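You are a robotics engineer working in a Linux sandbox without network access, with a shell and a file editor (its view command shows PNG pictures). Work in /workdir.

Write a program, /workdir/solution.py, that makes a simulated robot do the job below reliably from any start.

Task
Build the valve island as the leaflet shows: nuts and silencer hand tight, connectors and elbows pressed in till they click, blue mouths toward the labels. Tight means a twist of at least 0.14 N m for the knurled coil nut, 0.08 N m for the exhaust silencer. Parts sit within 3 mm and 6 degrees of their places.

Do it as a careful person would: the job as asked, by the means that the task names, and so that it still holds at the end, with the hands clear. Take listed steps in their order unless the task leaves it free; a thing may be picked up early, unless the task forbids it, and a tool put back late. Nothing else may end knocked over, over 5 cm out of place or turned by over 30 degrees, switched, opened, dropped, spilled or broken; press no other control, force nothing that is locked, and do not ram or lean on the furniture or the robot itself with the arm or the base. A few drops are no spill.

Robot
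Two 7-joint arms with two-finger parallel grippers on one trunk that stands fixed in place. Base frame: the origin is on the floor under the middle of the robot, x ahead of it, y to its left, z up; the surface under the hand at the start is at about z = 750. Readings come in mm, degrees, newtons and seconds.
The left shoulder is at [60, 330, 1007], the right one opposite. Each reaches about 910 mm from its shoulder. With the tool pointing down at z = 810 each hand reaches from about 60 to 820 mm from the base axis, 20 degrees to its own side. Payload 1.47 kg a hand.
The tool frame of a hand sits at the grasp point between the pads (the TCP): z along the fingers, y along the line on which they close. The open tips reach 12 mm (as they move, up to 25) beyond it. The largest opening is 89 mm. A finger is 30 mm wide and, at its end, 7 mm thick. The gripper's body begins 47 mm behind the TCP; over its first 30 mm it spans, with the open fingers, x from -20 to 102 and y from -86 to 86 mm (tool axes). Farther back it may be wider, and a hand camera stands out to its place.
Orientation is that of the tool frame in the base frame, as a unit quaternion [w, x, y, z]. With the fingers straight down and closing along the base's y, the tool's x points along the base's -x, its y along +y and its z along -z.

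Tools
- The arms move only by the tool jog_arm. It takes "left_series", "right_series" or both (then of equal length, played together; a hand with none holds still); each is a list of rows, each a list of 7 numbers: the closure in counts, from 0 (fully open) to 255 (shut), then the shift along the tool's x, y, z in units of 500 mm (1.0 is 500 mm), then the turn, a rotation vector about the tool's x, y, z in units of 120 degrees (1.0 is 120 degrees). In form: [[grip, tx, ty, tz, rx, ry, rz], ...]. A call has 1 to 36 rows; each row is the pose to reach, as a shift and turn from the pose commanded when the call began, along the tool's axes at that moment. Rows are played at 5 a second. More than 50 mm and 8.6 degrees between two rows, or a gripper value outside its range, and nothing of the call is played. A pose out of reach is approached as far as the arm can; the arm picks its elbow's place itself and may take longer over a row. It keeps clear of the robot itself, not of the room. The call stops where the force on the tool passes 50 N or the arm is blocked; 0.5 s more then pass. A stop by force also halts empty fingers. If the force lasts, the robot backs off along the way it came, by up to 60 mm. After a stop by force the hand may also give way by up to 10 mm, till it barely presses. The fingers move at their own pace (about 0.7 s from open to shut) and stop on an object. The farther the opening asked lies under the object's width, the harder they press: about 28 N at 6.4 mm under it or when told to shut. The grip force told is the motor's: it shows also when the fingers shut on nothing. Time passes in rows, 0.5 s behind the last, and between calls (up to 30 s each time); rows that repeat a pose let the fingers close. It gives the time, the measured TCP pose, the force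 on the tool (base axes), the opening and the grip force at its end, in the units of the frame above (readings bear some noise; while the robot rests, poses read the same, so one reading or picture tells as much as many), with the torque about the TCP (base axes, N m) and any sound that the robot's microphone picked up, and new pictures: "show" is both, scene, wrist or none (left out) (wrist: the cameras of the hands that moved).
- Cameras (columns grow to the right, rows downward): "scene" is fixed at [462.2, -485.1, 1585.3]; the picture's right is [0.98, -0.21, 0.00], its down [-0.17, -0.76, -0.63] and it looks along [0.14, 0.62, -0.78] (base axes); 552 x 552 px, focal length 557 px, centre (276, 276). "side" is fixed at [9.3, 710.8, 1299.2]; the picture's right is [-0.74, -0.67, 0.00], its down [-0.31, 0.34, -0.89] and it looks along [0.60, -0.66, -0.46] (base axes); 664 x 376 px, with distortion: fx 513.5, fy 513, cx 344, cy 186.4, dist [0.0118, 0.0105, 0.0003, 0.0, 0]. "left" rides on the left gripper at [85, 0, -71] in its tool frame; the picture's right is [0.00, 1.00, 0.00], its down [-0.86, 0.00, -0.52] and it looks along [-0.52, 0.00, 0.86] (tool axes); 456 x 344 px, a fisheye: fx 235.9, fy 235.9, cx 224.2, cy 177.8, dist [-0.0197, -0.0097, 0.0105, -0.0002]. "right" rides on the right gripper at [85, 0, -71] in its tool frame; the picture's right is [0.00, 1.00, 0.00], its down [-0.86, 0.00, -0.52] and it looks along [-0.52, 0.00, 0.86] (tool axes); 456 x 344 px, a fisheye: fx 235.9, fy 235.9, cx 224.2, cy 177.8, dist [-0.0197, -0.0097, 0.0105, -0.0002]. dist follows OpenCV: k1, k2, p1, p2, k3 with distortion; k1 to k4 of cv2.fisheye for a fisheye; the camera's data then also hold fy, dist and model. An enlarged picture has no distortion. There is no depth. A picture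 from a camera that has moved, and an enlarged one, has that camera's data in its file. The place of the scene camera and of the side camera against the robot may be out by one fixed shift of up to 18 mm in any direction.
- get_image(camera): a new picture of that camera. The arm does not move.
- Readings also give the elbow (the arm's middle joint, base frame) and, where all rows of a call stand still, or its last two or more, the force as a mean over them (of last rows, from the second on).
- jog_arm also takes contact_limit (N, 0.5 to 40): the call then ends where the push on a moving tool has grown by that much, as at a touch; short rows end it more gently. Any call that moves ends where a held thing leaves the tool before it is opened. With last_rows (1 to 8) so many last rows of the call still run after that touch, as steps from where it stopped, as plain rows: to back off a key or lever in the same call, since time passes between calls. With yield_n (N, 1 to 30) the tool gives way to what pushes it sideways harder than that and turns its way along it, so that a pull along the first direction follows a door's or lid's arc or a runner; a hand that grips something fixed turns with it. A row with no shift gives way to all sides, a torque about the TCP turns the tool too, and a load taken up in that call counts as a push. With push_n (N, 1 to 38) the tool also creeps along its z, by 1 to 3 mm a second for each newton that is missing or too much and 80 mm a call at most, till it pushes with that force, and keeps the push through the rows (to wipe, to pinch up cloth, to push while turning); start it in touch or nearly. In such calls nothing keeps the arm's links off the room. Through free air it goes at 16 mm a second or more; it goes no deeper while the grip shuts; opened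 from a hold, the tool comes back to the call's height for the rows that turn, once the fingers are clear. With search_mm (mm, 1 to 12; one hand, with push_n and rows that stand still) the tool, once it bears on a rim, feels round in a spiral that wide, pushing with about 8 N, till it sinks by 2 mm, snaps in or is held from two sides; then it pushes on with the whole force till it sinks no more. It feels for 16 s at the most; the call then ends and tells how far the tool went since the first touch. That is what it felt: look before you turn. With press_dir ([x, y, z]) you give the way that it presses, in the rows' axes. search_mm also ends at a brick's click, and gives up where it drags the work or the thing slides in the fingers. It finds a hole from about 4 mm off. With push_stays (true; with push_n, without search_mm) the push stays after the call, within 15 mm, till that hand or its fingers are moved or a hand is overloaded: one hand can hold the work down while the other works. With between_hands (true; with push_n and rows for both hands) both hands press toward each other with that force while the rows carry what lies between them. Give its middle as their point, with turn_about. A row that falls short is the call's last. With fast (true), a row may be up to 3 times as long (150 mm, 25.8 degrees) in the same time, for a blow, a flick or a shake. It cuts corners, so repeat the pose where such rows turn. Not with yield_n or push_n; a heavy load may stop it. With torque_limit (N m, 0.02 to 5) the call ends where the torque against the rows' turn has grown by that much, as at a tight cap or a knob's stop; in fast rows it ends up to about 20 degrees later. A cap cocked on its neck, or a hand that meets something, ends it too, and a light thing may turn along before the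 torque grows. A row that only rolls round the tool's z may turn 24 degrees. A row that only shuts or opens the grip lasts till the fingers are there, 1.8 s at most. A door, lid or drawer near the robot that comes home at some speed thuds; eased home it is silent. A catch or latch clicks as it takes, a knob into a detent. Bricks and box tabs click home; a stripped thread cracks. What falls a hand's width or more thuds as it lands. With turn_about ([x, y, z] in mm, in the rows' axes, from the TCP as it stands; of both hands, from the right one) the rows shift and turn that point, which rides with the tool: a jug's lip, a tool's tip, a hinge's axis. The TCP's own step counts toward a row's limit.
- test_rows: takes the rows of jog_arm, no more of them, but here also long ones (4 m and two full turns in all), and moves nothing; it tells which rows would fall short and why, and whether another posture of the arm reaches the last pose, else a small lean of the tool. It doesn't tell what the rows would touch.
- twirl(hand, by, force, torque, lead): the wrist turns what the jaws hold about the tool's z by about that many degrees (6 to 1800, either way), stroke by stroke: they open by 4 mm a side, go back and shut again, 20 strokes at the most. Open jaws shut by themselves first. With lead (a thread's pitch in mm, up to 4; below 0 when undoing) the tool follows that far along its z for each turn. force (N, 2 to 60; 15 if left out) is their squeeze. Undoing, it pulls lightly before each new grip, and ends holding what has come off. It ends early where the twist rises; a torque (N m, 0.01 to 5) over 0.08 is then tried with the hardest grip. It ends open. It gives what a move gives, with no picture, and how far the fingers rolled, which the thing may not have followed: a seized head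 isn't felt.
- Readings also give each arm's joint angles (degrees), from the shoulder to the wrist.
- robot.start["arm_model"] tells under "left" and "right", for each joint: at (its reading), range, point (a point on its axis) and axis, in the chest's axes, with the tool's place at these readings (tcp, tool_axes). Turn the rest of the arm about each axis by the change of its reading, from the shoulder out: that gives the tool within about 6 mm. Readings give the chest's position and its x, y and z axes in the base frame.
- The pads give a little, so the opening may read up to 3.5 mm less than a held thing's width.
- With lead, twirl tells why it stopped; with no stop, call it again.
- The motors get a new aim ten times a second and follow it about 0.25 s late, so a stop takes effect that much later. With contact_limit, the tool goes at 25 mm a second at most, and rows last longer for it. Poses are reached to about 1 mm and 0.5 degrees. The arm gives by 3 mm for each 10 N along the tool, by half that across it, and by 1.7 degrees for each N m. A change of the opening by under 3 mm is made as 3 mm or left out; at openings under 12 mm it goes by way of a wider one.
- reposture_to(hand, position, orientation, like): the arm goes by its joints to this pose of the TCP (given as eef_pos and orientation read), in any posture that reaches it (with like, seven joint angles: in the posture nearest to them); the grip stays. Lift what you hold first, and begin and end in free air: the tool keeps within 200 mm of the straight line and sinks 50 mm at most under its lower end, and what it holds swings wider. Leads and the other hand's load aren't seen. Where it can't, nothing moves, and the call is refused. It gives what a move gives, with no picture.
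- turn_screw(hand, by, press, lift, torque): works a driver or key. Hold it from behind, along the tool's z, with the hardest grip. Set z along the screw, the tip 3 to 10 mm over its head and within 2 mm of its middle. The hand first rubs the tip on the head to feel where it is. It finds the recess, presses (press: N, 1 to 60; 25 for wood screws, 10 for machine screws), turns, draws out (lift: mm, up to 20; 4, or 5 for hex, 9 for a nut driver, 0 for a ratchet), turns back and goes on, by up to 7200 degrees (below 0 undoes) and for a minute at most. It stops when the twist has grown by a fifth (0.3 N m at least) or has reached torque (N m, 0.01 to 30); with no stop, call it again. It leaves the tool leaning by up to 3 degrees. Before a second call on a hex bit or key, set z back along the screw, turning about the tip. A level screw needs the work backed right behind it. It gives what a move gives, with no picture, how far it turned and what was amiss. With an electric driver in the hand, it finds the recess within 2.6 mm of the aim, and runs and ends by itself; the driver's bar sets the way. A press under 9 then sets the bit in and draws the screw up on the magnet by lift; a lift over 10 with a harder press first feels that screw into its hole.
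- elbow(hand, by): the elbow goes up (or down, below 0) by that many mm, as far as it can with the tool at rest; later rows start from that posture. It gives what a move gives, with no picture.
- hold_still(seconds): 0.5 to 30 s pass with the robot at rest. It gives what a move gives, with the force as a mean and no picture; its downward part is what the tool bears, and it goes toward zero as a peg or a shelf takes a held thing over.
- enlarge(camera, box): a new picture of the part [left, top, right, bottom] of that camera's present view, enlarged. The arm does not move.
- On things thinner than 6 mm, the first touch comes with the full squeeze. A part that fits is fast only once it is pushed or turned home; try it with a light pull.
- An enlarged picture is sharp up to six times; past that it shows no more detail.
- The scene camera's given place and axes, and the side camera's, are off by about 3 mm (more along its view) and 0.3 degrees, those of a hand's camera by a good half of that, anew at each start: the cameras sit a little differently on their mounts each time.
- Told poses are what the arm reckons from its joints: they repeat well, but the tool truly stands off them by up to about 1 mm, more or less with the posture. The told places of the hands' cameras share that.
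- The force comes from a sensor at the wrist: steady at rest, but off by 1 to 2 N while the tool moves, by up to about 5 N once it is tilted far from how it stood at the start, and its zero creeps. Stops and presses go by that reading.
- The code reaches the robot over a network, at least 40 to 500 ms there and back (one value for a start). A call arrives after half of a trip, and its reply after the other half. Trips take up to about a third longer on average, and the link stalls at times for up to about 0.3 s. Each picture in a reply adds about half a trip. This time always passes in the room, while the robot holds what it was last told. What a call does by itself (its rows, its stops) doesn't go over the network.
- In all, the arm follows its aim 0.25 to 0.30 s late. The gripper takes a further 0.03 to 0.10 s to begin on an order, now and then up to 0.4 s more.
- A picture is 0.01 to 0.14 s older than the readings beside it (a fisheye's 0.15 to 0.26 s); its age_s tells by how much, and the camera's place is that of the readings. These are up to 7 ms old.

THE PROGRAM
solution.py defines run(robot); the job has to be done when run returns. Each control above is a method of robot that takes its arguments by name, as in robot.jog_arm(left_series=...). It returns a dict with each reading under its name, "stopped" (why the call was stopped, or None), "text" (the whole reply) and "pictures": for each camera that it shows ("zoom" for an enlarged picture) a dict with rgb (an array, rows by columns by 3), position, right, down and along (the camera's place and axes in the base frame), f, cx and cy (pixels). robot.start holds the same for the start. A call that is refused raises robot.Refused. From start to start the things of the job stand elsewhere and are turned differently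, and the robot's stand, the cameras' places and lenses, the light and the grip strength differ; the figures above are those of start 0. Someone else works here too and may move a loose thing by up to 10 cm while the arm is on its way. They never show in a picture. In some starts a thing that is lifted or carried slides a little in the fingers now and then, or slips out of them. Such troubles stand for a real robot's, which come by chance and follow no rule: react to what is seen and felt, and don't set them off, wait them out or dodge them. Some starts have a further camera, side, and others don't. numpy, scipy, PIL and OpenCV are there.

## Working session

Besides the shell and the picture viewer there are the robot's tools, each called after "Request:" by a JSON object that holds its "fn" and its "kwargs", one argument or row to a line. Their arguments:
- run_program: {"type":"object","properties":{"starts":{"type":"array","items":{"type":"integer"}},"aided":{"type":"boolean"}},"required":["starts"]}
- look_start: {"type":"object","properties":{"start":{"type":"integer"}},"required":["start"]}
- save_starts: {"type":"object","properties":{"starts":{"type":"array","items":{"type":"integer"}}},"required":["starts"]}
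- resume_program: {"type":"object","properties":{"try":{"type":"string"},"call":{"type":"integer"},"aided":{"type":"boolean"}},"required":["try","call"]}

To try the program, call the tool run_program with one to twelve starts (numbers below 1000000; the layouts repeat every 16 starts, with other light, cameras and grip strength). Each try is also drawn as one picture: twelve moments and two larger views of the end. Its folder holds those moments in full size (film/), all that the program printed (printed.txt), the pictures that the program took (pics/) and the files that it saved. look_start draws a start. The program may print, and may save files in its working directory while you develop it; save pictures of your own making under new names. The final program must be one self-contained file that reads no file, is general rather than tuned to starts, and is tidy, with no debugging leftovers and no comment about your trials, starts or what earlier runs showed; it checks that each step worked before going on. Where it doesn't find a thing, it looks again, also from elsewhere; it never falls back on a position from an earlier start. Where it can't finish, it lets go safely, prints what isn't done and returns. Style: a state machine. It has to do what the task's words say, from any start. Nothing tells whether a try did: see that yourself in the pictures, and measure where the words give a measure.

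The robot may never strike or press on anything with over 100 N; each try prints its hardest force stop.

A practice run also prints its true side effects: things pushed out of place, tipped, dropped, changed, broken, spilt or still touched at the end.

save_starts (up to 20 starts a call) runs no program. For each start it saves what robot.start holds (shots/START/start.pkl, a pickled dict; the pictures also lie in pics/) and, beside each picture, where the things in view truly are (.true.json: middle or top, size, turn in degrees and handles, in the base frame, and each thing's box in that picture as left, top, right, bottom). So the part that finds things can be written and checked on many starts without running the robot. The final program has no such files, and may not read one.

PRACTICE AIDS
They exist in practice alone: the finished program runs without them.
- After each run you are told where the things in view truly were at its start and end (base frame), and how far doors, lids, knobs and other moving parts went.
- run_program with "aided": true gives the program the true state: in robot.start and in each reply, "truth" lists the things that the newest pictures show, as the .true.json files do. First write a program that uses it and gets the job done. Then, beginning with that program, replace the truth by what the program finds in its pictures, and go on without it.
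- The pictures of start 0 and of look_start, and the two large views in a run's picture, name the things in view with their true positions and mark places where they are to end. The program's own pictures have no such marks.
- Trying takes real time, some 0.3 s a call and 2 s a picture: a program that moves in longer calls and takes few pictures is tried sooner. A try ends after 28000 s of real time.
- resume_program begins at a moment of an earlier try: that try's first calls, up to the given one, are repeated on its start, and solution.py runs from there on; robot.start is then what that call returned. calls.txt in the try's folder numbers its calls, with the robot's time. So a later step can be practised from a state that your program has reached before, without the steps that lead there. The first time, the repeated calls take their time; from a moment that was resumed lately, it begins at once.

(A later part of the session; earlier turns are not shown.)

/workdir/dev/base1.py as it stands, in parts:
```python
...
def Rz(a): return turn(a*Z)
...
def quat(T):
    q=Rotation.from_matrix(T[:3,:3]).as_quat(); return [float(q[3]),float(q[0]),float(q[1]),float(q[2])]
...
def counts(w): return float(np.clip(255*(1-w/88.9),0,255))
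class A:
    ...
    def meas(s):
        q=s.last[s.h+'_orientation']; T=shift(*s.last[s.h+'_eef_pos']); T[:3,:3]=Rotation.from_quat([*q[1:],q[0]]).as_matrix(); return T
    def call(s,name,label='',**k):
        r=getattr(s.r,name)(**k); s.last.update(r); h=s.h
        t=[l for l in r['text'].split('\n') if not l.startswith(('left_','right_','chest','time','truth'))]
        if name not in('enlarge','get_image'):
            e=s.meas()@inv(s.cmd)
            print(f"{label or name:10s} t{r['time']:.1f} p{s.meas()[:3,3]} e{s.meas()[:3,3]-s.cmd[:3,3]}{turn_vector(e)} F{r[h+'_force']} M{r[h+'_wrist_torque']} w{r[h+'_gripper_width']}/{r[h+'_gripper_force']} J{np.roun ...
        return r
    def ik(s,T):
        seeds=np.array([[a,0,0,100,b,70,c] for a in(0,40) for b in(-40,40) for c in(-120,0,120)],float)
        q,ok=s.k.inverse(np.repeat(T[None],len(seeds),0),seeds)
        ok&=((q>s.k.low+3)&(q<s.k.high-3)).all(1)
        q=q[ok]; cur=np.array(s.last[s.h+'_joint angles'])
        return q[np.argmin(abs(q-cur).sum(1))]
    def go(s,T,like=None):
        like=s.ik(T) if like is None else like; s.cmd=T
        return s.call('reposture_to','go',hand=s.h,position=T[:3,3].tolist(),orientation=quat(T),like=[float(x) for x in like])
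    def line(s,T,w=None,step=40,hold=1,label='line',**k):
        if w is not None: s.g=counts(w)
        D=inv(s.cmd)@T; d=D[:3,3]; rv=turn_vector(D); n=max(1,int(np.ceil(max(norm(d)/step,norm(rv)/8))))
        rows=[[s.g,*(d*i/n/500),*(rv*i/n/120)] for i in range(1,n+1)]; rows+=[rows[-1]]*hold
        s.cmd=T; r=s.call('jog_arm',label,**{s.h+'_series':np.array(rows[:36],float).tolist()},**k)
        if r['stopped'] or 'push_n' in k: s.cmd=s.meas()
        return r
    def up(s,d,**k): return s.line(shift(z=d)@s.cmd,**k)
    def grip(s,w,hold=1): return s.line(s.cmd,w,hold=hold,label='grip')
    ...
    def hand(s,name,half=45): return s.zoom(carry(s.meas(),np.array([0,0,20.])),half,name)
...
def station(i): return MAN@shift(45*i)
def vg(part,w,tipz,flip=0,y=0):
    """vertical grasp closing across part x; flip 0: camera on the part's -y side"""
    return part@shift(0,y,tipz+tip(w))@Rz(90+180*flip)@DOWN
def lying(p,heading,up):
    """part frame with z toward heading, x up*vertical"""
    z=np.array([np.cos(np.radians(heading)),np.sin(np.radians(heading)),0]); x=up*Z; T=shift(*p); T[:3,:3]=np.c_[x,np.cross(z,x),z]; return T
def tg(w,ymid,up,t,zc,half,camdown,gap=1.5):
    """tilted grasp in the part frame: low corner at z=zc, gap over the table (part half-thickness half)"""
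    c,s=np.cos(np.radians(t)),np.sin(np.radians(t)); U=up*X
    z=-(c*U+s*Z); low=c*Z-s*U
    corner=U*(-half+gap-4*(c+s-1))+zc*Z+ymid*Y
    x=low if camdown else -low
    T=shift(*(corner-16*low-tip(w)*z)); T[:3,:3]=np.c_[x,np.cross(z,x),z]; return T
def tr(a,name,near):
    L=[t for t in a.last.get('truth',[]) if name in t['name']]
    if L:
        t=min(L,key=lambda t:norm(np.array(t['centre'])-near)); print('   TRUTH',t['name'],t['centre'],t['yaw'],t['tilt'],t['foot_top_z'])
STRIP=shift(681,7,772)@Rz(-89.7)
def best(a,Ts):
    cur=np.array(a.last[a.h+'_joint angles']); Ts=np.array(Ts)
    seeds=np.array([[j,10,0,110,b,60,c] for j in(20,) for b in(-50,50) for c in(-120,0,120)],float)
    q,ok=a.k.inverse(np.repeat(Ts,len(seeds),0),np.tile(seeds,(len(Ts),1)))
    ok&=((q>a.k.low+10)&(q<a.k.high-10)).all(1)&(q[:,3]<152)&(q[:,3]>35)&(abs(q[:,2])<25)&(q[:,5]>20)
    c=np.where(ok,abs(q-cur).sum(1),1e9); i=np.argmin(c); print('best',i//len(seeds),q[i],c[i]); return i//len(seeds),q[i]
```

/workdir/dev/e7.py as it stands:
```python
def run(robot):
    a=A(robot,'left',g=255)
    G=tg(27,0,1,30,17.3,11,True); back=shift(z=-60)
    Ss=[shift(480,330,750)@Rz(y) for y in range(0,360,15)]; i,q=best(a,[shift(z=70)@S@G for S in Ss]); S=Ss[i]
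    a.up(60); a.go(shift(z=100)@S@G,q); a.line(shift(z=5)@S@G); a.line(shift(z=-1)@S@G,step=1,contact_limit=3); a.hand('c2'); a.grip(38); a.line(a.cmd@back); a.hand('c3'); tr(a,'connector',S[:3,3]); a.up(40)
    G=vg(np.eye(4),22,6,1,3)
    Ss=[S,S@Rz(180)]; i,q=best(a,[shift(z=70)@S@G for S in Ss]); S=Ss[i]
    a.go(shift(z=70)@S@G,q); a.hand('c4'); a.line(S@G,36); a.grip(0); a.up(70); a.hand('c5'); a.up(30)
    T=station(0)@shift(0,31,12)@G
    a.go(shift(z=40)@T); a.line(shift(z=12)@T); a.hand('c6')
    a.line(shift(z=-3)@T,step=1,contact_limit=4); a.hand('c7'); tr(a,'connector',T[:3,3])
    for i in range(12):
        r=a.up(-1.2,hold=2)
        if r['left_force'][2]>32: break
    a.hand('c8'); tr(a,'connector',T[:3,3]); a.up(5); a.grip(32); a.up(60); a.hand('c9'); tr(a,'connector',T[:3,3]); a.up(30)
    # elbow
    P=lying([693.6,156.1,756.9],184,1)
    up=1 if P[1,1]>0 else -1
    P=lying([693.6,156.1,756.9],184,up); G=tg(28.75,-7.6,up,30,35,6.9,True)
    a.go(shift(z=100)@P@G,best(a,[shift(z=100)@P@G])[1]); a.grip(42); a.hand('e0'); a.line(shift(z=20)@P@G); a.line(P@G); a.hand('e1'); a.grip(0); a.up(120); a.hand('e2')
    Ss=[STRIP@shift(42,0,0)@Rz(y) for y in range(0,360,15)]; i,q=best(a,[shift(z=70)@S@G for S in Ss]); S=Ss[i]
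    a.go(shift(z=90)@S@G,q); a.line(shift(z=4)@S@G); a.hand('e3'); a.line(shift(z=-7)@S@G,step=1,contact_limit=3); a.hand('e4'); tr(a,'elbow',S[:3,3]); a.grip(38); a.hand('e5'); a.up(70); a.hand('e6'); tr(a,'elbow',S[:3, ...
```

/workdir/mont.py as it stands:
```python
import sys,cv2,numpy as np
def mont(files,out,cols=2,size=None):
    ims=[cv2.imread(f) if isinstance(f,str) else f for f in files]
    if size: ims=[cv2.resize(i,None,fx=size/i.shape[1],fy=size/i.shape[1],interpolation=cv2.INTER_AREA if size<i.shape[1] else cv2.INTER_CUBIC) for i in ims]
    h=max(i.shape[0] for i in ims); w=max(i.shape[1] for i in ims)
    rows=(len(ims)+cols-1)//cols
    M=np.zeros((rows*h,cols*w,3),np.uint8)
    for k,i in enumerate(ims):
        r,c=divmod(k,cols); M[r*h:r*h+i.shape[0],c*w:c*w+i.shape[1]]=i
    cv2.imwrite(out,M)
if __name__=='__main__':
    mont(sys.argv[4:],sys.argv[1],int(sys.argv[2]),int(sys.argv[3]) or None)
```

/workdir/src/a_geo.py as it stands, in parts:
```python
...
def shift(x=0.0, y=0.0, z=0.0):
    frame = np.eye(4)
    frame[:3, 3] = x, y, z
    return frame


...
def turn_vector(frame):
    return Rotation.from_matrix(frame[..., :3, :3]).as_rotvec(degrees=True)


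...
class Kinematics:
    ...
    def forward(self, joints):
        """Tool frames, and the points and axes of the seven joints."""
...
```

```bash
cd /workdir && cat runs/015_start6/printed.txt
```

```text
best 0 [ 28.56   4.53  -0.11 144.13 -74.5   63.94 144.64] 333.12587278901054
frac0.25 [ 30.  -8.  11. 146. -48.  43. -32.] z [910.06 885.24] min 885.0 cam [912.54 891.8 ] 892.0 OK dt 2.0 maxdq 59 got-like [-3.29 -0.16  3.25 -0.03  0.93 -0.11 -0.86]
frac0.5 [ 29.  -4.   7. 145. -57.  50.  27.] z [885.69 869.56] min 870.0 cam [892.21 907.  ] 892.0 OK dt 2.1 maxdq 60 got-like [-8.38 -0.22  8.3   0.14  0.55 -0.52 -0.42]
frac0.75 [ 29.   0.   3. 145. -66.  57.  86.] z [869.63 863.24] min 863.0 cam [907.06 955.42] 907.0 OK dt 2.0 maxdq 59 got-like [-11.27   0.13  11.25  -0.1   -0.02   0.07   0.22]
frac1 [ 29.   5.  -0. 144. -75.  64. 145.] z [862.97 865.83] min 863.0 cam [955.33 989.63] 955.0 OK dt 1.9 maxdq 59 got-like [-2.26  0.17  2.41 -0.13  0.    0.36  0.16]
back [ 30. -12.  14. 146. -40.  36. -91.] z [865.68 910.06] min 863.0 cam [989.47 912.54] 891.0 REFUSED it found no way there; nothing moved
again [ 29.   5.  -0. 144. -75.  64. 145.] z [865.68 865.83] min 866.0 cam [989.47 989.63] 989.0 OK dt 0.9 maxdq 2 got-like [-2.46  0.17  2.51 -0.13  0.    0.26  0.06]
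  back [ 30. -12.  14. 146. -40.  36. -91.] z [865.42 910.06] min 863.0 cam [989.21 912.54] 891.0 REFUSED it found no way there; nothing moved
direct0.6 [ 29.  -2.   6. 145. -61.  53.  50.] z [865.42 865.92] min 863.0 cam [989.21 924.13] 924.0 OK dt 2.8 maxdq 94 got-like [ 0.19  0.08 -0.08 -0.08  0.14  0.22 -0.1 ]
  back [ 30. -12.  14. 146. -40.  36. -91.] z [865.85 910.06] min 866.0 cam [923.69 912.54] 891.0 OK dt 3.5 maxdq 141 got-like [ 0.2  0.1  0.1 -0.2 -0.2  0.5  0.2]
direct0.7 [ 29.  -1.   4. 145. -64.  56.  74.] z [910.37 863.77] min 864.0 cam [912.5  944.83] 891.0 OK dt 4.1 maxdq 165 got-like [-4.25 -0.32  4.14  0.21  0.03 -0.34 -0.19]
  back [ 30. -12.  14. 146. -40.  36. -91.] z [864.34 910.06] min 864.0 cam [945.64 912.54] 892.0 OK dt 4.0 maxdq 165 got-like [ 0.2  0.  -0.1 -0.1 -0.5  0.1  0.6]
direct0.8 [ 29.   1.   3. 145. -68.  58.  97.] z [911.08 863.07] min 863.0 cam [912.84 965.47] 892.0 OK dt 4.5 maxdq 188 got-like [-4.49 -0.03  4.56 -0.   -0.28  0.09 -0.17]
  back [ 30. -12.  14. 146. -40.  36. -91.] z [863.66 910.06] min 864.0 cam [965.89 912.54] 891.0 OK dt 4.5 maxdq 188 got-like [ 1.8  0.1 -1.7 -0.1 -1.   0.3  1.1]
direct0.9 [ 29.   3.   1. 144. -71.  61. 121.] z [910.7  863.78] min 863.0 cam [912.5  981.77] 892.0 OK dt 5.0 maxdq 211 got-like [-5.72 -0.03  5.69 -0.12 -0.09  0.33 -0.05]
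  back [ 30. -12.  14. 146. -40.  36. -91.] z [864.71 910.06] min 864.0 cam [982.71 912.54] 891.0 OK dt 5.0 maxdq 212 got-like [ 0.5  0.  -0.4  0.  -0.6  0.1  0.5]
best 0 [ 31.54  15.54   0.48 127.83  -0.22  36.64  32.18] 223.3658122021792
front [ 32.  16.   0. 128.  -0.  37.  32.] z [910.45 800.  ] min 800.0 cam [912.3 864. ] 864.0 OK dt 3.3 maxdq 123 got-like [ 1.26 -0.04 -1.28 -0.03  0.12 -0.14  0.02]
best 0 [23.7  41.95 -0.48 84.87  0.4  53.19 23.1 ] 105.08874776478386
through [24. 42. -0. 85.  0. 53. 23.] z [800.69 800.  ] min 800.0 cam [865.28 864.  ] 864.0 OK dt 1.2 maxdq 43 got-like [  6.7  -15.55   0.38  26.83   0.8   -4.19   5.9 ]
time: 83.0
left_eef_pos: [496.8, 70.7, 789.5]
left_orientation: [-0.024, 0.998, -0.004, -0.057]
left_force: [-43.0, 9.2, 9.0]
left_wrist_torque: [0.27, 0.24, 0.28]
left_gripper_width: 26.9
left_gripper_force: 27.7
left_joint angles: [30.4, 26.4, -0.1, 111.7, 1.2, 49.0, 29.0]
left_elbow: [212.8, 240.2, 1246.0]
right_eef_pos: [299.1, -449.7, 1000.5]
right_orientation: [0.002, -0.001, 1.0, 0.0]
right_force: [-0.5, 0.2, 0.0]
right_wrist_torque: [-0.01, -0.06, -0.01]
right_gripper_width: 88.9
right_gripper_force: 0.1
right_joint angles: [-39.2, -43.1, 9.7, 147.0, 6.9, 75.7, 146.1]
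right_elbow: [-60.1, -220.1, 1256.0]
chest position: [-1.1, -0.0, 1007.2]
chest axes: [[1.0, 0.0, 0.0013], [0.0, 1.0, -0.0001], [-0.0013, 0.0001, 1.0]]
stops so far: 1, the hardest at 109 N
stopped (left hand): the force on the tool passed its limit at 109 N (the readings are from after the stop); the commanded pose is now the measured one
```

```bash
cd /workdir && python3 - <<'EOF'
s=open('dev/base1.py').read()
s=s.replace("""        like=s.ik(T) if like is None else like; s.cmd=T
""","""        like=s.ik(T) if like is None else np.array(like,float); s.cmd=T
        q0=np.array(s.last[s.h+'_joint angles']); n=int(abs(like-q0).max()//150)+1
        for i in range(1,n):
            q=q0+(like-q0)*i/n; M=s.k.forward(q)[0][0]
            s.r.reposture_to(hand=s.h,position=M[:3,3].tolist(),orientation=quat(M),like=q.tolist())
""")
s=s.replace("""if not l.startswith(('left_','right_','chest','time','truth'))]""","""if not l.startswith(('left','right','chest','time','truth','stopped'))]""").replace("r['stopped'] or ''","(r['stopped'] or '')[:60]")
open('dev/base1.py','w').write(s)
s=open('dev/e7.py').read().replace("a.up(60); a.go(shift(z=100)","a.go(shift(z=100)")
open('dev/e7.py','w').write(s)
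EOF
cat src/a_geo.py dev/base1.py dev/e7.py > solution.py
```

```text
(no output)
```

Request:
{"fn": "resume_program", "kwargs": {
  "try": "013_start6",
  "call": 23,
  "aided": true
}}

```text
start 6: the program ran to its end; ended at 104 s after 57 calls; force stops 0; side effects: none; picture: runs/016_start6/film.png
truly, at the start (base frame, mm): valve coil middle [707.0, 233.0, 765.0], turned 31.0 degrees; valve coil middle [398.0, 377.0, 765.0], turned 133.0 degrees; valve coil middle [654.0, 416.0, 765.0], turned -92.0 degrees; valve coil middle [497.0, 321.0, 765.0], turned -67.0 degrees; knurled coil nut middle [396.0, 8.0, 756.0], turned 139.0 degrees; knurled coil nut middle [399.0, 180.0, 756.0], turned -107.0 degrees; knurled coil nut middle [647.0, 355.0, 756.0], turned 106.0 degrees; knurled coil nut middle [546.0, 381.0, 756.0], turned -36.0 degrees; coil connector middle [732.0, 27.0, 761.0], turned -96.0 degrees; coil connector middle [405.0, 82.0, 761.0], turned 114.0 degrees; coil connector middle [737.0, -258.0, 761.0], turned 137.0 degrees; coil connector middle [745.0, -82.0, 761.0], turned 171.0 degrees; air elbow middle [674.0, 147.0, 757.0], turned 94.0 degrees; air elbow middle [495.0, -176.0, 757.0], turned -135.0 degrees; air elbow middle [438.0, -249.0, 757.0], turned -2.0 degrees; air elbow middle [607.0, -147.0, 757.0], turned -162.0 degrees
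truly, at the end (base frame, mm): valve coil middle [707.0, 233.0, 765.0], turned 31.0 degrees; valve coil middle [398.0, 377.0, 765.0], turned 133.0 degrees; valve coil middle [654.0, 416.0, 765.0], turned -92.0 degrees; valve coil middle [577.0, 162.0, 797.0], turned -92.0 degrees; knurled coil nut middle [396.0, 8.0, 756.0], turned 139.0 degrees; knurled coil nut middle [399.0, 180.0, 756.0], turned -107.0 degrees; knurled coil nut middle [647.0, 355.0, 756.0], turned 106.0 degrees; knurled coil nut middle [546.0, 381.0, 756.0], turned -36.0 degrees; coil connector middle [732.0, 27.0, 761.0], turned -96.0 degrees; coil connector middle [684.0, 186.0, 761.0], turned -95.0 degrees; coil connector middle [737.0, -258.0, 761.0], turned 137.0 degrees; coil connector middle [745.0, -82.0, 761.0], turned 171.0 degrees; air elbow middle [692.0, 141.0, 757.0], turned 100.0 degrees; air elbow middle [495.0, -176.0, 757.0], turned -135.0 degrees; air elbow middle [438.0, -249.0, 757.0], turned -2.0 degrees; air elbow middle [607.0, -147.0, 757.0], turned -162.0 degrees
0.01, 0.0] w31.8/0.0 J[17, 26, 0, 104, 0, 49, 17]  
line       t80.1 p[596.1 162.2 891.8] e[-0.6  1.  -0.1][ 0.   -0.23  0.11] F[-0.1, -0.2, -0.6] M[0.04, 0.0, 0.0] w31.8/0.1 J[17, 22, 0, 102, 0, 57, 18]  
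   TRUTH coil connector [684.0, 186.0, 761.0] -91.0 90 [750.0, 772.0]
line       t81.3 p[595.3 161.9 922.1] e[-1.4  0.7  0.2][ 0.   -0.23  0.11] F[0.0, 0.1, -0.6] M[-0.01, 0.01, 0.01] w31.8/0.1 J[17, 19, 0, 99, 0, 61, 18]  
best 0 [  17.24   21.91    0.3   113.61  -33.97   19.34 -128.76] 1000000000.0
go         t85.0 p[660.  146.5 879.1] e[-0.72  0.32 -0.32][-0.13  0.2   0.  ] F[0.0, 0.1, -0.6] M[0.0, -0.03, -0.01] w31.8/0.2 J[15, 22, 2, 114, -35, 20, -128]  
grip       t86.2 p[660.  146.6 879. ] e[-0.72  0.42 -0.42][-0.21  0.2  -0.14] F[0.1, 0.0, -0.5] M[0.0, -0.03, -0.01] w42.0/0.1 J[15, 22, 2, 114, -35, 20, -128]  
line       t87.7 p[660.3 146.4 799.3] e[-0.42  0.22 -0.12][-0.13  0.2   0.  ] F[0.0, -0.1, -0.5] M[0.04, -0.03, 0.0] w42.0/0.1 J[20, 32, -5, 113, -44, 10, -117]  
line       t88.8 p[661.2 145.8 783.3] e[ 0.48 -0.38  3.88][-0.56 -0.18 -0.12] F[-1.5, -0.5, 5.6] M[-0.1, -0.05, -0.03] w42.3/0.7 J[22, 34, -8, 112, -46, 8, -115]  
grip       t90.3 p[661.  145.9 783.3] e[ 0.28 -0.28  3.88][-0.19 -0.28 -0.14] F[-1.7, -0.4, 6.6] M[-0.02, -0.04, 0.01] w0.0/22.5 J[22, 34, -8, 112, -46, 8, -114]  
line       t92.7 p[660.8 146.2 899.8] e[0.08 0.02 0.38][-0.1   0.09 -0.11] F[0.4, 0.1, -0.2] M[0.0, 0.05, -0.02] w0.0/22.5 J[13, 20, 6, 113, -34, 22, -130]  
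best 13 [  13.69   39.76    6.63   91.76   82.13   43.21 -119.73] 190.235203943955
go         t95.9 p[683.  -11.3 895.4] e[ 0.39 -0.03 -0.09][ 0.01 -0.1  -0.04] F[0.2, 0.1, -0.6] M[-0.09, 0.03, -0.04] w0.0/22.4 J[14, 38, 6, 92, 81, 44, -117]  
line       t97.3 p[683.  -11.  809.3] e[ 0.39  0.27 -0.19][ 0.15 -0.08 -0.03] F[0.5, 0.0, -0.3] M[-0.05, 0.06, -0.07] w0.0/22.6 J[12, 48, 8, 89, 86, 42, -127]  
line       t100.7 p[683.1 -11.  798.6] e[0.49 0.27 0.11][ 0.15 -0.08 -0.03] F[0.3, 0.0, -0.2] M[-0.04, 0.05, -0.04] w0.0/22.7 J[12, 49, 9, 89, 86, 42, -128]  
   TRUTH air elbow [607.0, -147.0, 757.0] -162.0 90 [750.0, 764.0]
grip       t102.3 p[683.1 -11.  798.6] e[0.49 0.27 0.11][ 0.15 -0.08 -0.03] F[0.3, 0.0, -0.2] M[-0.04, 0.05, -0.04] w38.1/0.1 J[12, 49, 9, 89, 86, 42, -128]  
line       t103.7 p[682.6 -11.6 868.6] e[-0.01 -0.33  0.11][ 0.15 -0.08 -0.03] F[0.4, 0.0, -0.4] M[-0.06, 0.05, -0.06] w38.1/0.0 J[13, 41, 8, 92, 82, 42, -120]  
   TRUTH air elbow [607.0, -147.0, 757.0] -162.0 90 [750.0, 764.0]
```

```bash
cd /workdir/runs/016_start6 && cut -c1-240 printed.txt; python3 ../../mont.py ../../tmp/a.png 5 400 c[2-9].png e[0-6].png
```

```text
best 8 [ -27.51    9.86   -0.63  143.37   77.04   62.76 -149.56] 298.8855077516696
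go         t39.3 p[471.4 346.5 865.9] e[0.65 0.49 0.07][-0.11 -0.16  0.28] F[0.1, -0.2, -0.5] M[-0.02, 0.01, -0.01] w26.9/27.4 J[-21, 5, -7, 144, 75, 64, -145]  
line       t40.7 p[471.3 346.3 775.1] e[0.55 0.29 4.27][-0.46 -0.39 -0.13] F[-1.2, -0.6, 11.9] M[-0.18, -0.01, -0.01] w26.9/28.0 J[-22, 22, -6, 140, 83, 64, -160]  
line       t41.7 p[471.4 346.2 775.2] e[ 0.65  0.19 10.37][-0.24 -0.22 -0.09] F[0.1, -0.6, 1.7] M[-0.02, -0.03, -0.01] w26.9/27.8 J[-22, 22, -6, 140, 83, 63, -159] stopped in row 2 (left hand): the force on the tool changed  
grip       t43.1 p[471.2 346.2 775. ] e[-0.2  0.  -0.2][-0.09  0.05 -0.05] F[0.0, -0.3, -0.1] M[0.0, 0.01, 0.0] w38.5/0.1 J[-22, 22, -6, 140, 83, 63, -159]  
line       t44.3 p[444.7 391.4 804.8] e[-0.68  0.03 -0.11][0.16 0.09 0.07] F[0.3, -0.3, -0.2] M[-0.01, 0.03, -0.03] w38.5/0.1 J[-26, 16, -11, 141, 73, 68, -156]  
   TRUTH coil connector [481.0, 333.0, 763.0] 117.0 0 [750.0, 777.0]
line       t45.5 p[444.7 390.8 844.4] e[-0.68 -0.57 -0.51][0.19 0.14 0.12] F[0.0, -0.6, -0.4] M[0.0, 0.02, 0.02] w38.5/0.1 J[-26, 9, -12, 143, 70, 69, -150]  
best 0 [   1.17    0.34   -0.94  137.56    0.     42.11 -149.78] 148.04429091428813
go         t48.4 p[476.7 328.9 851. ] e[-0.7   0.4   0.08][-0.09  0.33 -0.09] F[-0.1, -0.3, -0.5] M[0.05, -0.02, 0.0] w38.5/0.1 J[-4, 0, 4, 137, 0, 42, -150]  
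line       t49.8 p[477.  328.7 780.9] e[-0.4   0.2  -0.02][-0.03  0.11 -0.09] F[-0.1, -0.3, 0.0] M[0.05, 0.0, -0.01] w35.3/0.1 J[1, 10, -1, 140, 1, 30, -150]  
grip       t51.0 p[477.  328.8 780.9] e[-0.4   0.3  -0.02][-0.03  0.11 -0.09] F[0.0, -0.3, -0.1] M[0.05, 0.01, 0.0] w22.0/28.0 J[1, 10, -1, 140, 0, 30, -150]  
line       t52.4 p[476.9 328.9 851. ] e[-0.5   0.4   0.08][-0.03  0.11 -0.09] F[0.0, -0.1, -0.2] M[0.0, 0.0, 0.0] w22.0/28.0 J[1, 0, -1, 138, 0, 42, -150]  
line       t53.5 p[476.5 329.1 880.9] e[-0.9   0.6  -0.02][-0.03  0.11 -0.09] F[0.0, 0.0, -0.4] M[0.01, 0.0, -0.01] w22.0/27.9 J[1, -3, -1, 136, 0, 48, -150]  
go         t58.4 p[596.6 161.9 864.6] e[ 0.2   0.46 -0.32][ 0.    0.11 -0.36] F[0.1, -0.2, -0.4] M[0.02, 0.02, 0.0] w22.0/27.9 J[17, 24, 0, 103, 0, 53, 17]  
line       t59.5 p[596.7 161.3 841.3] e[ 0.3  -0.14  4.38][0.   0.11 0.21] F[-1.1, 0.5, 7.0] M[0.07, 0.17, 0.0] w22.0/28.5 J[18, 26, 0, 104, 0, 50, 18]  
line       t60.9 p[596.7 161.2 841.3] e[ 0.3  -0.24 19.38][0.   0.11 0.1 ] F[0.0, 0.2, 0.8] M[0.02, 0.04, -0.01] w22.0/27.6 J[18, 26, 0, 104, 0, 50, 18] stopped in row 4 (left hand): the force on the tool changed  
   TRUTH coil connector [590.0, 162.0, 825.0] -89.0 3 [811.0, 839.0]
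line       t62.3 p[596.3 161.7 841.3] e[-0.4  0.5  1.2][ 0.   -0.    0.11] F[1.1, -0.5, 2.4] M[0.02, 0.03, 0.0] w22.0/28.3 J[17, 26, 0, 104, 0, 50, 17]  
line       t63.5 p[596.3 161.7 841.3] e[-0.4  0.5  2.4][0.   0.11 0.11] F[-0.3, 0.0, 4.4] M[0.02, 0.1, 0.0] w22.0/28.3 J[17, 26, 0, 104, 0, 50, 17]  
line       t64.7 p[596.3 161.7 841.2] e[-0.4  0.5  3.5][0.   0.23 0.11] F[-1.7, 0.5, 7.7] M[0.04, 0.21, 0.0] w22.0/28.4 J[17, 26, 0, 104, 0, 50, 17]  
line       t66.0 p[596.4 161.7 841.2] e[-0.3  0.5  4.7][0.   0.23 0.  ] F[-2.4, 0.8, 9.4] M[0.05, 0.28, -0.01] w22.0/28.2 J[17, 26, 0, 104, 0, 51, 17]  
line       t67.2 p[596.5 161.6 841.2] e[-0.2  0.4  5.9][0.   0.23 0.  ] F[-3.0, 1.1, 10.8] M[0.04, 0.31, -0.02] w22.0/27.8 J[17, 26, 0, 104, 0, 51, 17]  
line       t68.4 p[596.5 161.6 841.2] e[-0.2  0.4  7.1][0.   0.11 0.  ] F[-2.2, 0.4, 11.9] M[0.06, 0.33, -0.01] w22.0/28.2 J[17, 26, 0, 104, 0, 50, 17]  
line       t69.6 p[596.6 161.6 841.2] e[-0.1  0.4  8.3][0.   0.23 0.  ] F[-2.9, 0.7, 13.3] M[0.06, 0.36, 0.0] w22.0/28.1 J[17, 26, 0, 104, 0, 50, 17]  
line       t70.8 p[596.8 161.6 840.5] e[0.1 0.4 8.8][-0.11  0.23  0.11] F[-3.4, 1.0, 14.3] M[0.04, 0.4, 0.01] w22.0/27.8 J[17, 26, 0, 104, 0, 50, 17]  
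line       t72.0 p[597.2 161.8 839.5] e[0.5 0.6 9. ][-0.11  0.23  0.  ] F[-3.2, 1.0, 14.5] M[0.03, 0.39, -0.01] w22.0/27.5 J[17, 26, 0, 104, 0, 50, 17]  
line       t73.2 p[597.4 161.4 838.3] e[0.7 0.2 9. ][-0.11  0.23  0.  ] F[-3.0, 1.0, 14.4] M[0.04, 0.42, -0.02] w22.0/27.5 J[17, 26, 0, 104, 0, 50, 17]  
line       t74.5 p[597.6 161.6 837.6] e[0.9 0.4 9.5][0.   0.11 0.  ] F[-2.4, 1.8, 14.6] M[0.05, 0.39, -0.03] w22.0/28.0 J[17, 26, 0, 104, 0, 50, 17]  
line       t75.7 p[597.5 161.5 836.8] e[0.8 0.3 9.9][0. 0. 0.] F[-1.0, 1.0, 14.5] M[0.06, 0.36, -0.03] w22.0/27.8 J[17, 26, 0, 104, 0, 50, 17]  
   TRUTH coil connector [592.0, 162.0, 823.0] -90.0 13 [806.0, 839.0]
line       t76.8 p[597.3 161.5 836.8] e[0.6 0.3 4.9][-0.11 -0.23  0.11] F[2.3, -0.1, 6.8] M[0.0, 0.12, -0.01] w22.0/27.6 J[17, 26, 0, 104, 0, 49, 17]  
grip       t78.9 p[596.9 161.7 836.7] e[0.2 0.5 4.8][ 0.   -0.23  0.11] F[0.1, -0.1, -0.3] M[0.03, 0.01, 0.0] w31.8/0.0 J[17, 26, 0, 104, 0, 49, 17]  
line       t80.1 p[596.1 162.2 891.8] e[-0.6  1.  -0.1][ 0.   -0.23  0.11] F[-0.1, -0.2, -0.6] M[0.04, 0.0, 0.0] w31.8/0.1 J[17, 22, 0, 102, 0, 57, 18]  
   TRUTH coil connector [684.0, 186.0, 761.0] -91.0 90 [750.0, 772.0]
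line       t81.3 p[595.3 161.9 922.1] e[-1.4  0.7  0.2][ 0.   -0.23  0.11] F[0.0, 0.1, -0.6] M[-0.01, 0.01, 0.01] w31.8/0.1 J[17, 19, 0, 99, 0, 61, 18]  
best 0 [  17.24   21.91    0.3   113.61  -33.97   19.34 -128.76] 1000000000.0
go         t85.0 p[660.  146.5 879.1] e[-0.72  0.32 -0.32][-0.13  0.2   0.  ] F[0.0, 0.1, -0.6] M[0.0, -0.03, -0.01] w31.8/0.2 J[15, 22, 2, 114, -35, 20, -128]  
grip       t86.2 p[660.  146.6 879. ] e[-0.72  0.42 -0.42][-0.21  0.2  -0.14] F[0.1, 0.0, -0.5] M[0.0, -0.03, -0.01] w42.0/0.1 J[15, 22, 2, 114, -35, 20, -128]  
line       t87.7 p[660.3 146.4 799.3] e[-0.42  0.22 -0.12][-0.13  0.2   0.  ] F[0.0, -0.1, -0.5] M[0.04, -0.03, 0.0] w42.0/0.1 J[20, 32, -5, 113, -44, 10, -117]  
line       t88.8 p[661.2 145.8 783.3] e[ 0.48 -0.38  3.88][-0.56 -0.18 -0.12] F[-1.5, -0.5, 5.6] M[-0.1, -0.05, -0.03] w42.3/0.7 J[22, 34, -8, 112, -46, 8, -115]  
grip       t90.3 p[661.  145.9 783.3] e[ 0.28 -0.28  3.88][-0.19 -0.28 -0.14] F[-1.7, -0.4, 6.6] M[-0.02, -0.04, 0.01] w0.0/22.5 J[22, 34, -8, 112, -46, 8, -114]  
line       t92.7 p[660.8 146.2 899.8] e[0.08 0.02 0.38][-0.1   0.09 -0.11] F[0.4, 0.1, -0.2] M[0.0, 0.05, -0.02] w0.0/22.5 J[13, 20, 6, 113, -34, 22, -130]  
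best 13 [  13.69   39.76    6.63   91.76   82.13   43.21 -119.73] 190.235203943955
go         t95.9 p[683.  -11.3 895.4] e[ 0.39 -0.03 -0.09][ 0.01 -0.1  -0.04] F[0.2, 0.1, -0.6] M[-0.09, 0.03, -0.04] w0.0/22.4 J[14, 38, 6, 92, 81, 44, -117]  
line       t97.3 p[683.  -11.  809.3] e[ 0.39  0.27 -0.19][ 0.15 -0.08 -0.03] F[0.5, 0.0, -0.3] M[-0.05, 0.06, -0.07] w0.0/22.6 J[12, 48, 8, 89, 86, 42, -127]  
line       t100.7 p[683.1 -11.  798.6] e[0.49 0.27 0.11][ 0.15 -0.08 -0.03] F[0.3, 0.0, -0.2] M[-0.04, 0.05, -0.04] w0.0/22.7 J[12, 49, 9, 89, 86, 42, -128]  
   TRUTH air elbow [607.0, -147.0, 757.0] -162.0 90 [750.0, 764.0]
grip       t102.3 p[683.1 -11.  798.6] e[0.49 0.27 0.11][ 0.15 -0.08 -0.03] F[0.3, 0.0, -0.2] M[-0.04, 0.05, -0.04] w38.1/0.1 J[12, 49, 9, 89, 86, 42, -128]  
line       t103.7 p[682.6 -11.6 868.6] e[-0.01 -0.33  0.11][ 0.15 -0.08 -0.03] F[0.4, 0.0, -0.4] M[-0.06, 0.05, -0.06] w38.1/0.0 J[13, 41, 8, 92, 82, 42, -120]  
   TRUTH air elbow [607.0, -147.0, 757.0] -162.0 90 [750.0, 764.0]
```

View /workdir/tmp/a.png

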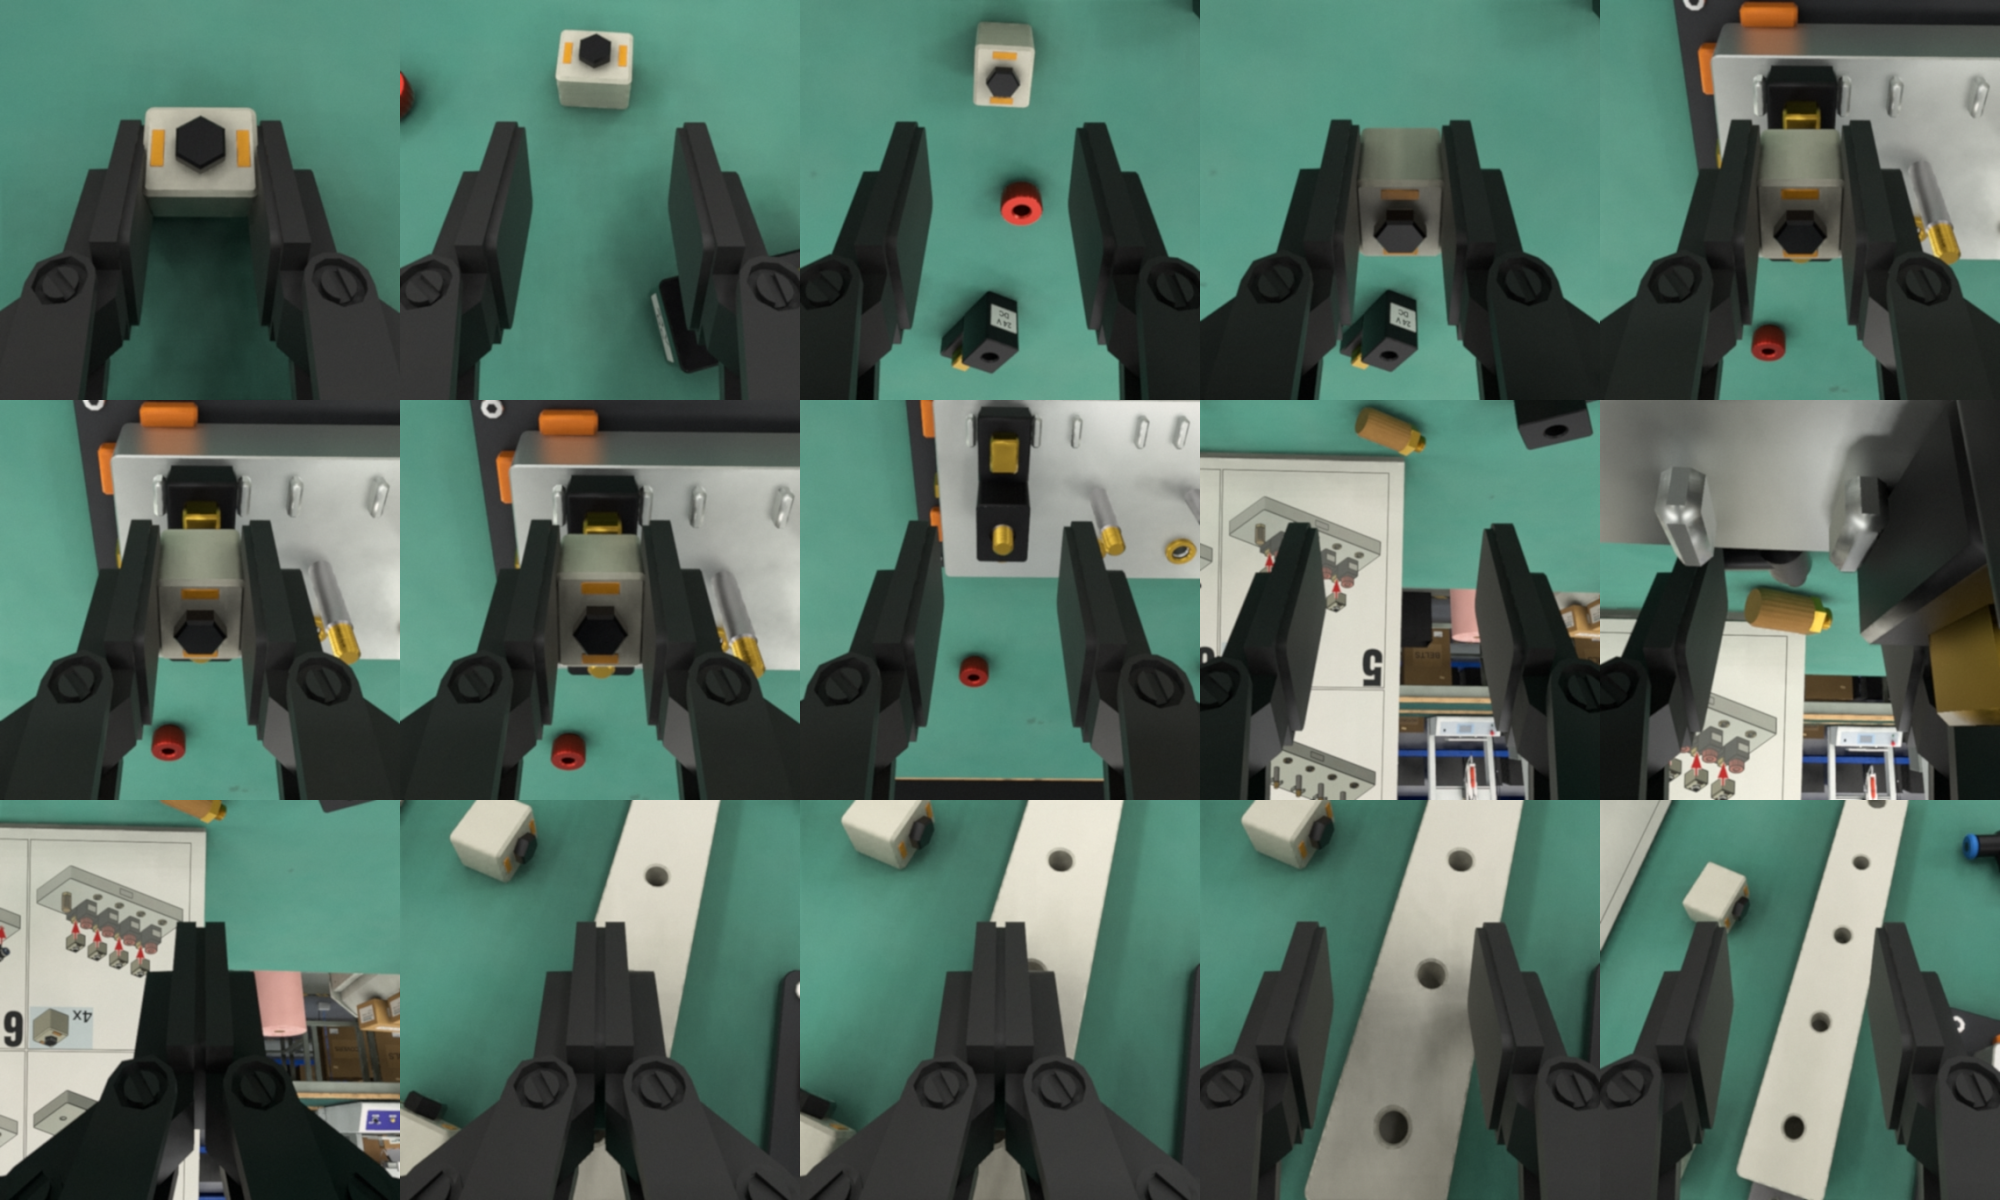

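```bash
cd /workdir && sed -i 's/^        t=min(L,key=lambda t:norm(np.array(t\[.centre.\])-near)); print(\(.*\))$/&; return t/' dev/base1.py && tail -12 dev/base1.py | head -5 && cat > dev/e7.py <<'EOF'
def press(a,n,lim,name,P):
    for i in range(n):
        r=a.up(-1.5,hold=2,label='press')
        if r['left_force'][2]>lim: break
    a.hand(name); tr(a,P[0],P[1])
def run(robot):
    a=A(robot,'left',g=counts(32))
    a.up(40); back=shift(z=-60)
    P=lying([419.5,84.2,761],194,1); G=tg(27,0,1,30,28,11,True)
    a.go(P@G@back); a.line(P@G,40); a.grip(0); a.up(100)
    Ss=[shift(480,330,750)@Rz(y) for y in range(0,360,15)]; i,q=best(a,[shift(z=70)@S@G for S in Ss]); S=Ss[i]
    a.go(shift(z=100)@S@G,q); a.line(shift(z=5)@S@G); a.line(shift(z=-1)@S@G,step=1,contact_limit=3); a.hand('c2'); a.grip(38); a.line(a.cmd@back); a.hand('c3'); tr(a,'connector',S[:3,3]); print(S[:2,3],turn_vector(S)); a.up(40)
    G=vg(np.eye(4),22,6,1,3)
    Ss=[S,S@Rz(180)]; i,q=best(a,[shift(z=70)@S@G for S in Ss]); S=Ss[i]
    a.go(shift(z=70)@S@G,q); a.line(S@G,36); a.grip(0); a.up(70); a.hand('c5'); a.up(30)
    T=station(0)@shift(0,31,12)@G
    a.go(shift(z=40)@T); a.line(shift(z=22)@T); a.hand('c6'); tr(a,'connector',T[:3,3])
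    a.line(shift(z=-3)@T,step=2,contact_limit=4); a.hand('c7'); tr(a,'connector',T[:3,3])
    press(a,14,32,'c8',('connector',T[:3,3])); a.line(a.meas()); a.grip(32); a.up(60); a.hand('c9'); tr(a,'connector',T[:3,3]); a.up(30)
    # elbow
    P=lying([693.6,156.1,756.9],184,1)
    up=1 if P[1,1]>0 else -1
    P=lying([693.6,156.1,756.9],184,up); G=tg(28.75,-7.6,up,0,46,6.9,False)
    a.go(shift(z=100)@P@G,best(a,[shift(z=100)@P@G])[1]); a.line(P@G,42); a.grip(0); a.up(100); a.hand('e0')
    P=lying([540,330,756.9],150,up); a.go(shift(z=100)@P@G,best(a,[shift(z=100)@P@G])[1]); a.line(shift(z=.3)@P@G); a.grip(42); a.up(90); a.hand('e1')
    G=tg(28.75,-7.6,up,30,35,6.9,True)
    a.go(shift(z=60)@P@G,best(a,[shift(z=60)@P@G])[1]); a.line(P@G); a.grip(0); a.up(120); a.hand('e2')
    Ss=[STRIP@shift(0,0,0)@Rz(y) for y in range(0,360,15)]; i,q=best(a,[shift(z=70)@S@G for S in Ss]); S=Ss[i]
    a.go(shift(z=100)@S@G,q); a.line(shift(z=4)@S@G); a.hand('e3'); a.line(shift(z=-7)@S@G,step=1,contact_limit=3); a.hand('e4'); tr(a,'elbow',S[:3,3]); a.grip(38); a.hand('e5'); a.up(70); a.hand('e6'); tr(a,'elbow',S[:3,3]); print(S[:2,3],turn_vector(S))
EOF
cat src/a_geo.py dev/base1.py dev/e7.py > solution.py
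```

```text
    T=shift(*(corner-16*low-tip(w)*z)); T[:3,:3]=np.c_[x,np.cross(z,x),z]; return T
def tr(a,name,near):
    L=[t for t in a.last.get('truth',[]) if name in t['name']]
    if L:
        t=min(L,key=lambda t:norm(np.array(t['centre'])-near)); print('   TRUTH',t['name'],t['centre'],t['yaw'],t['tilt'],t['foot_top_z']); return t
```

Request:
{"fn": "resume_program", "kwargs": {
  "try": "010_start6",
  "call": 16,
  "aided": true
}}

```text
start 6: the program ran to its end; ended at 114 s after 69 calls; force stops 0; side effects: none; picture: runs/017_start6/film.png
truly, at the start (base frame, mm): valve coil middle [707.0, 233.0, 765.0], turned 31.0 degrees; valve coil middle [398.0, 377.0, 765.0], turned 133.0 degrees; valve coil middle [654.0, 416.0, 765.0], turned -92.0 degrees; valve coil middle [497.0, 321.0, 765.0], turned -67.0 degrees; knurled coil nut middle [396.0, 8.0, 756.0], turned 139.0 degrees; knurled coil nut middle [399.0, 180.0, 756.0], turned -107.0 degrees; knurled coil nut middle [647.0, 355.0, 756.0], turned 106.0 degrees; knurled coil nut middle [546.0, 381.0, 756.0], turned -36.0 degrees; coil connector middle [732.0, 27.0, 761.0], turned -96.0 degrees; coil connector middle [405.0, 82.0, 761.0], turned 114.0 degrees; coil connector middle [737.0, -258.0, 761.0], turned 137.0 degrees; coil connector middle [745.0, -82.0, 761.0], turned 171.0 degrees; air elbow middle [674.0, 147.0, 757.0], turned 94.0 degrees; air elbow middle [495.0, -176.0, 757.0], turned -135.0 degrees; air elbow middle [438.0, -249.0, 757.0], turned -2.0 degrees; air elbow middle [607.0, -147.0, 757.0], turned -162.0 degrees
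truly, at the end (base frame, mm): valve coil middle [707.0, 233.0, 765.0], turned 31.0 degrees; valve coil middle [398.0, 377.0, 765.0], turned 133.0 degrees; valve coil middle [654.0, 416.0, 765.0], turned -92.0 degrees; valve coil middle [577.0, 162.0, 797.0], turned -90.0 degrees; knurled coil nut middle [396.0, 8.0, 756.0], turned 139.0 degrees; knurled coil nut middle [399.0, 180.0, 756.0], turned -107.0 degrees; knurled coil nut middle [647.0, 355.0, 756.0], turned 106.0 degrees; knurled coil nut middle [546.0, 381.0, 756.0], turned -36.0 degrees; coil connector middle [732.0, 27.0, 761.0], turned -96.0 degrees; coil connector middle [593.0, 162.0, 807.0], turned -90.0 degrees; coil connector middle [737.0, -258.0, 761.0], turned 137.0 degrees; coil connector middle [745.0, -82.0, 761.0], turned 171.0 degrees; air elbow middle [678.0, 15.0, 776.0], turned -164.0 degrees; air elbow middle [495.0, -176.0, 757.0], turned -135.0 degrees; air elbow middle [438.0, -249.0, 757.0], turned -2.0 degrees; air elbow middle [607.0, -147.0, 757.0], turned -162.0 degrees
]  
best 0 [ -0.94   3.25  -0.11 129.15   0.    47.6  -31.06] 166.02275473208115
go         t90.7 p[510.1 338.8 875.7] e[-0.12  0.38 -0.5 ][-0.11  0.03  0.34] F[-0.2, 0.1, -0.6] M[-0.02, -0.03, 0.0] w28.7/27.6 J[-1, 3, 0, 129, 0, 48, -31]  
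line       t92.1 p[510.2 338.3 776.6] e[-0.02 -0.12  0.1 ][-0.11  0.03  0.34] F[0.1, 0.2, 0.8] M[-0.02, 0.02, 0.0] w28.7/28.1 J[-1, 16, 0, 133, 0, 32, -31]  
grip       t93.3 p[510.  338.2 776.6] e[-0.22 -0.22  0.1 ][-0.11  0.03 -0.02] F[0.0, 0.0, -0.1] M[0.0, 0.01, -0.01] w41.6/0.2 J[-1, 16, 0, 133, 0, 32, -31]  
line       t94.7 p[510.2 338.2 866.4] e[-0.02 -0.22 -0.1 ][-0.11  0.03 -0.02] F[0.3, 0.3, -0.6] M[-0.05, 0.05, 0.0] w41.6/0.1 J[-1, 4, 0, 130, 0, 46, -31]  
best 0 [ 84.77 -13.71 -87.46 151.05  35.15   5.66 110.04] 1000000000.0
go         t98.4 p[506.8 339.5 839.7] e[-0.4  -0.66  0.28][-0.09 -0.09  0.22] F[-0.3, -0.3, 0.0] M[0.01, -0.01, 0.01] w41.6/0.0 J[84, -13, -87, 151, 39, 6, 108]  
line       t99.6 p[507.4 340.1 779.6] e[ 0.2  -0.06  0.18][-0.17 -0.07  0.09] F[0.0, 0.0, -0.3] M[-0.01, 0.0, -0.01] w41.6/0.0 J[112, -26, -115, 150, 35, -8, 104]  
grip       t101.2 p[507.5 340.7 780.4] e[0.3  0.54 0.98][ 0.1  -0.26  0.29] F[1.1, 1.3, 2.1] M[-0.01, -0.03, -0.03] w28.7/27.7 J[112, -26, -115, 150, 35, -8, 104]  
line       t102.7 p[507.5 339.7 899.4] e[ 0.3  -0.46 -0.02][-0.11  0.03 -0.03] F[0.2, 0.2, -0.4] M[-0.03, 0.02, -0.05] w28.7/28.1 J[46, -16, -51, 150, 18, 16, 127]  
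best 19 [ 38.96  33.6   -0.84 101.09 -90.19  43.83 124.82] 294.3974936255229
go         t106.5 p[657.3   8.9 905.6] e[0.03 0.51 0.11][-0.24 -0.1   0.08] F[-0.1, 0.1, -0.4] M[0.02, -0.04, -0.02] w28.7/27.8 J[39, 30, -1, 102, -87, 44, 121]  
line       t107.9 p[657.2   8.2 809.8] e[-0.07 -0.19  0.31][-0.11  0.08  0.03] F[0.0, 0.3, -0.2] M[0.0, 0.0, -0.04] w28.7/27.4 J[40, 42, -2, 99, -95, 44, 133]  
line       t111.0 p[657.    8.  798.2] e[-0.27 -0.39 -0.29][-0.11  0.08  0.03] F[0.2, 0.2, -0.5] M[0.02, -0.02, -0.02] w28.7/27.6 J[40, 43, -2, 98, -96, 44, 134]  
   TRUTH air elbow [678.0, 15.0, 785.0] -164.0 0 [765.0, 805.0]
grip       t112.6 p[657.    8.  798.2] e[-0.27 -0.39 -0.29][-0.07  0.09  0.19] F[0.2, 0.1, -0.4] M[0.02, -0.02, -0.02] w37.4/0.1 J[40, 43, -2, 98, -96, 44, 134]  
line       t114.0 p[657.3   8.3 868.6] e[ 0.03 -0.09  0.11][-0.11  0.08  0.03] F[-0.1, 0.0, -0.3] M[0.03, -0.02, -0.02] w37.4/0.0 J[39, 34, -1, 101, -90, 44, 126]  
   TRUTH air elbow [678.0, 15.0, 776.0] -164.0 0 [756.0, 796.0]
[681.   7.] [  -0.    -0.  -164.7]
```

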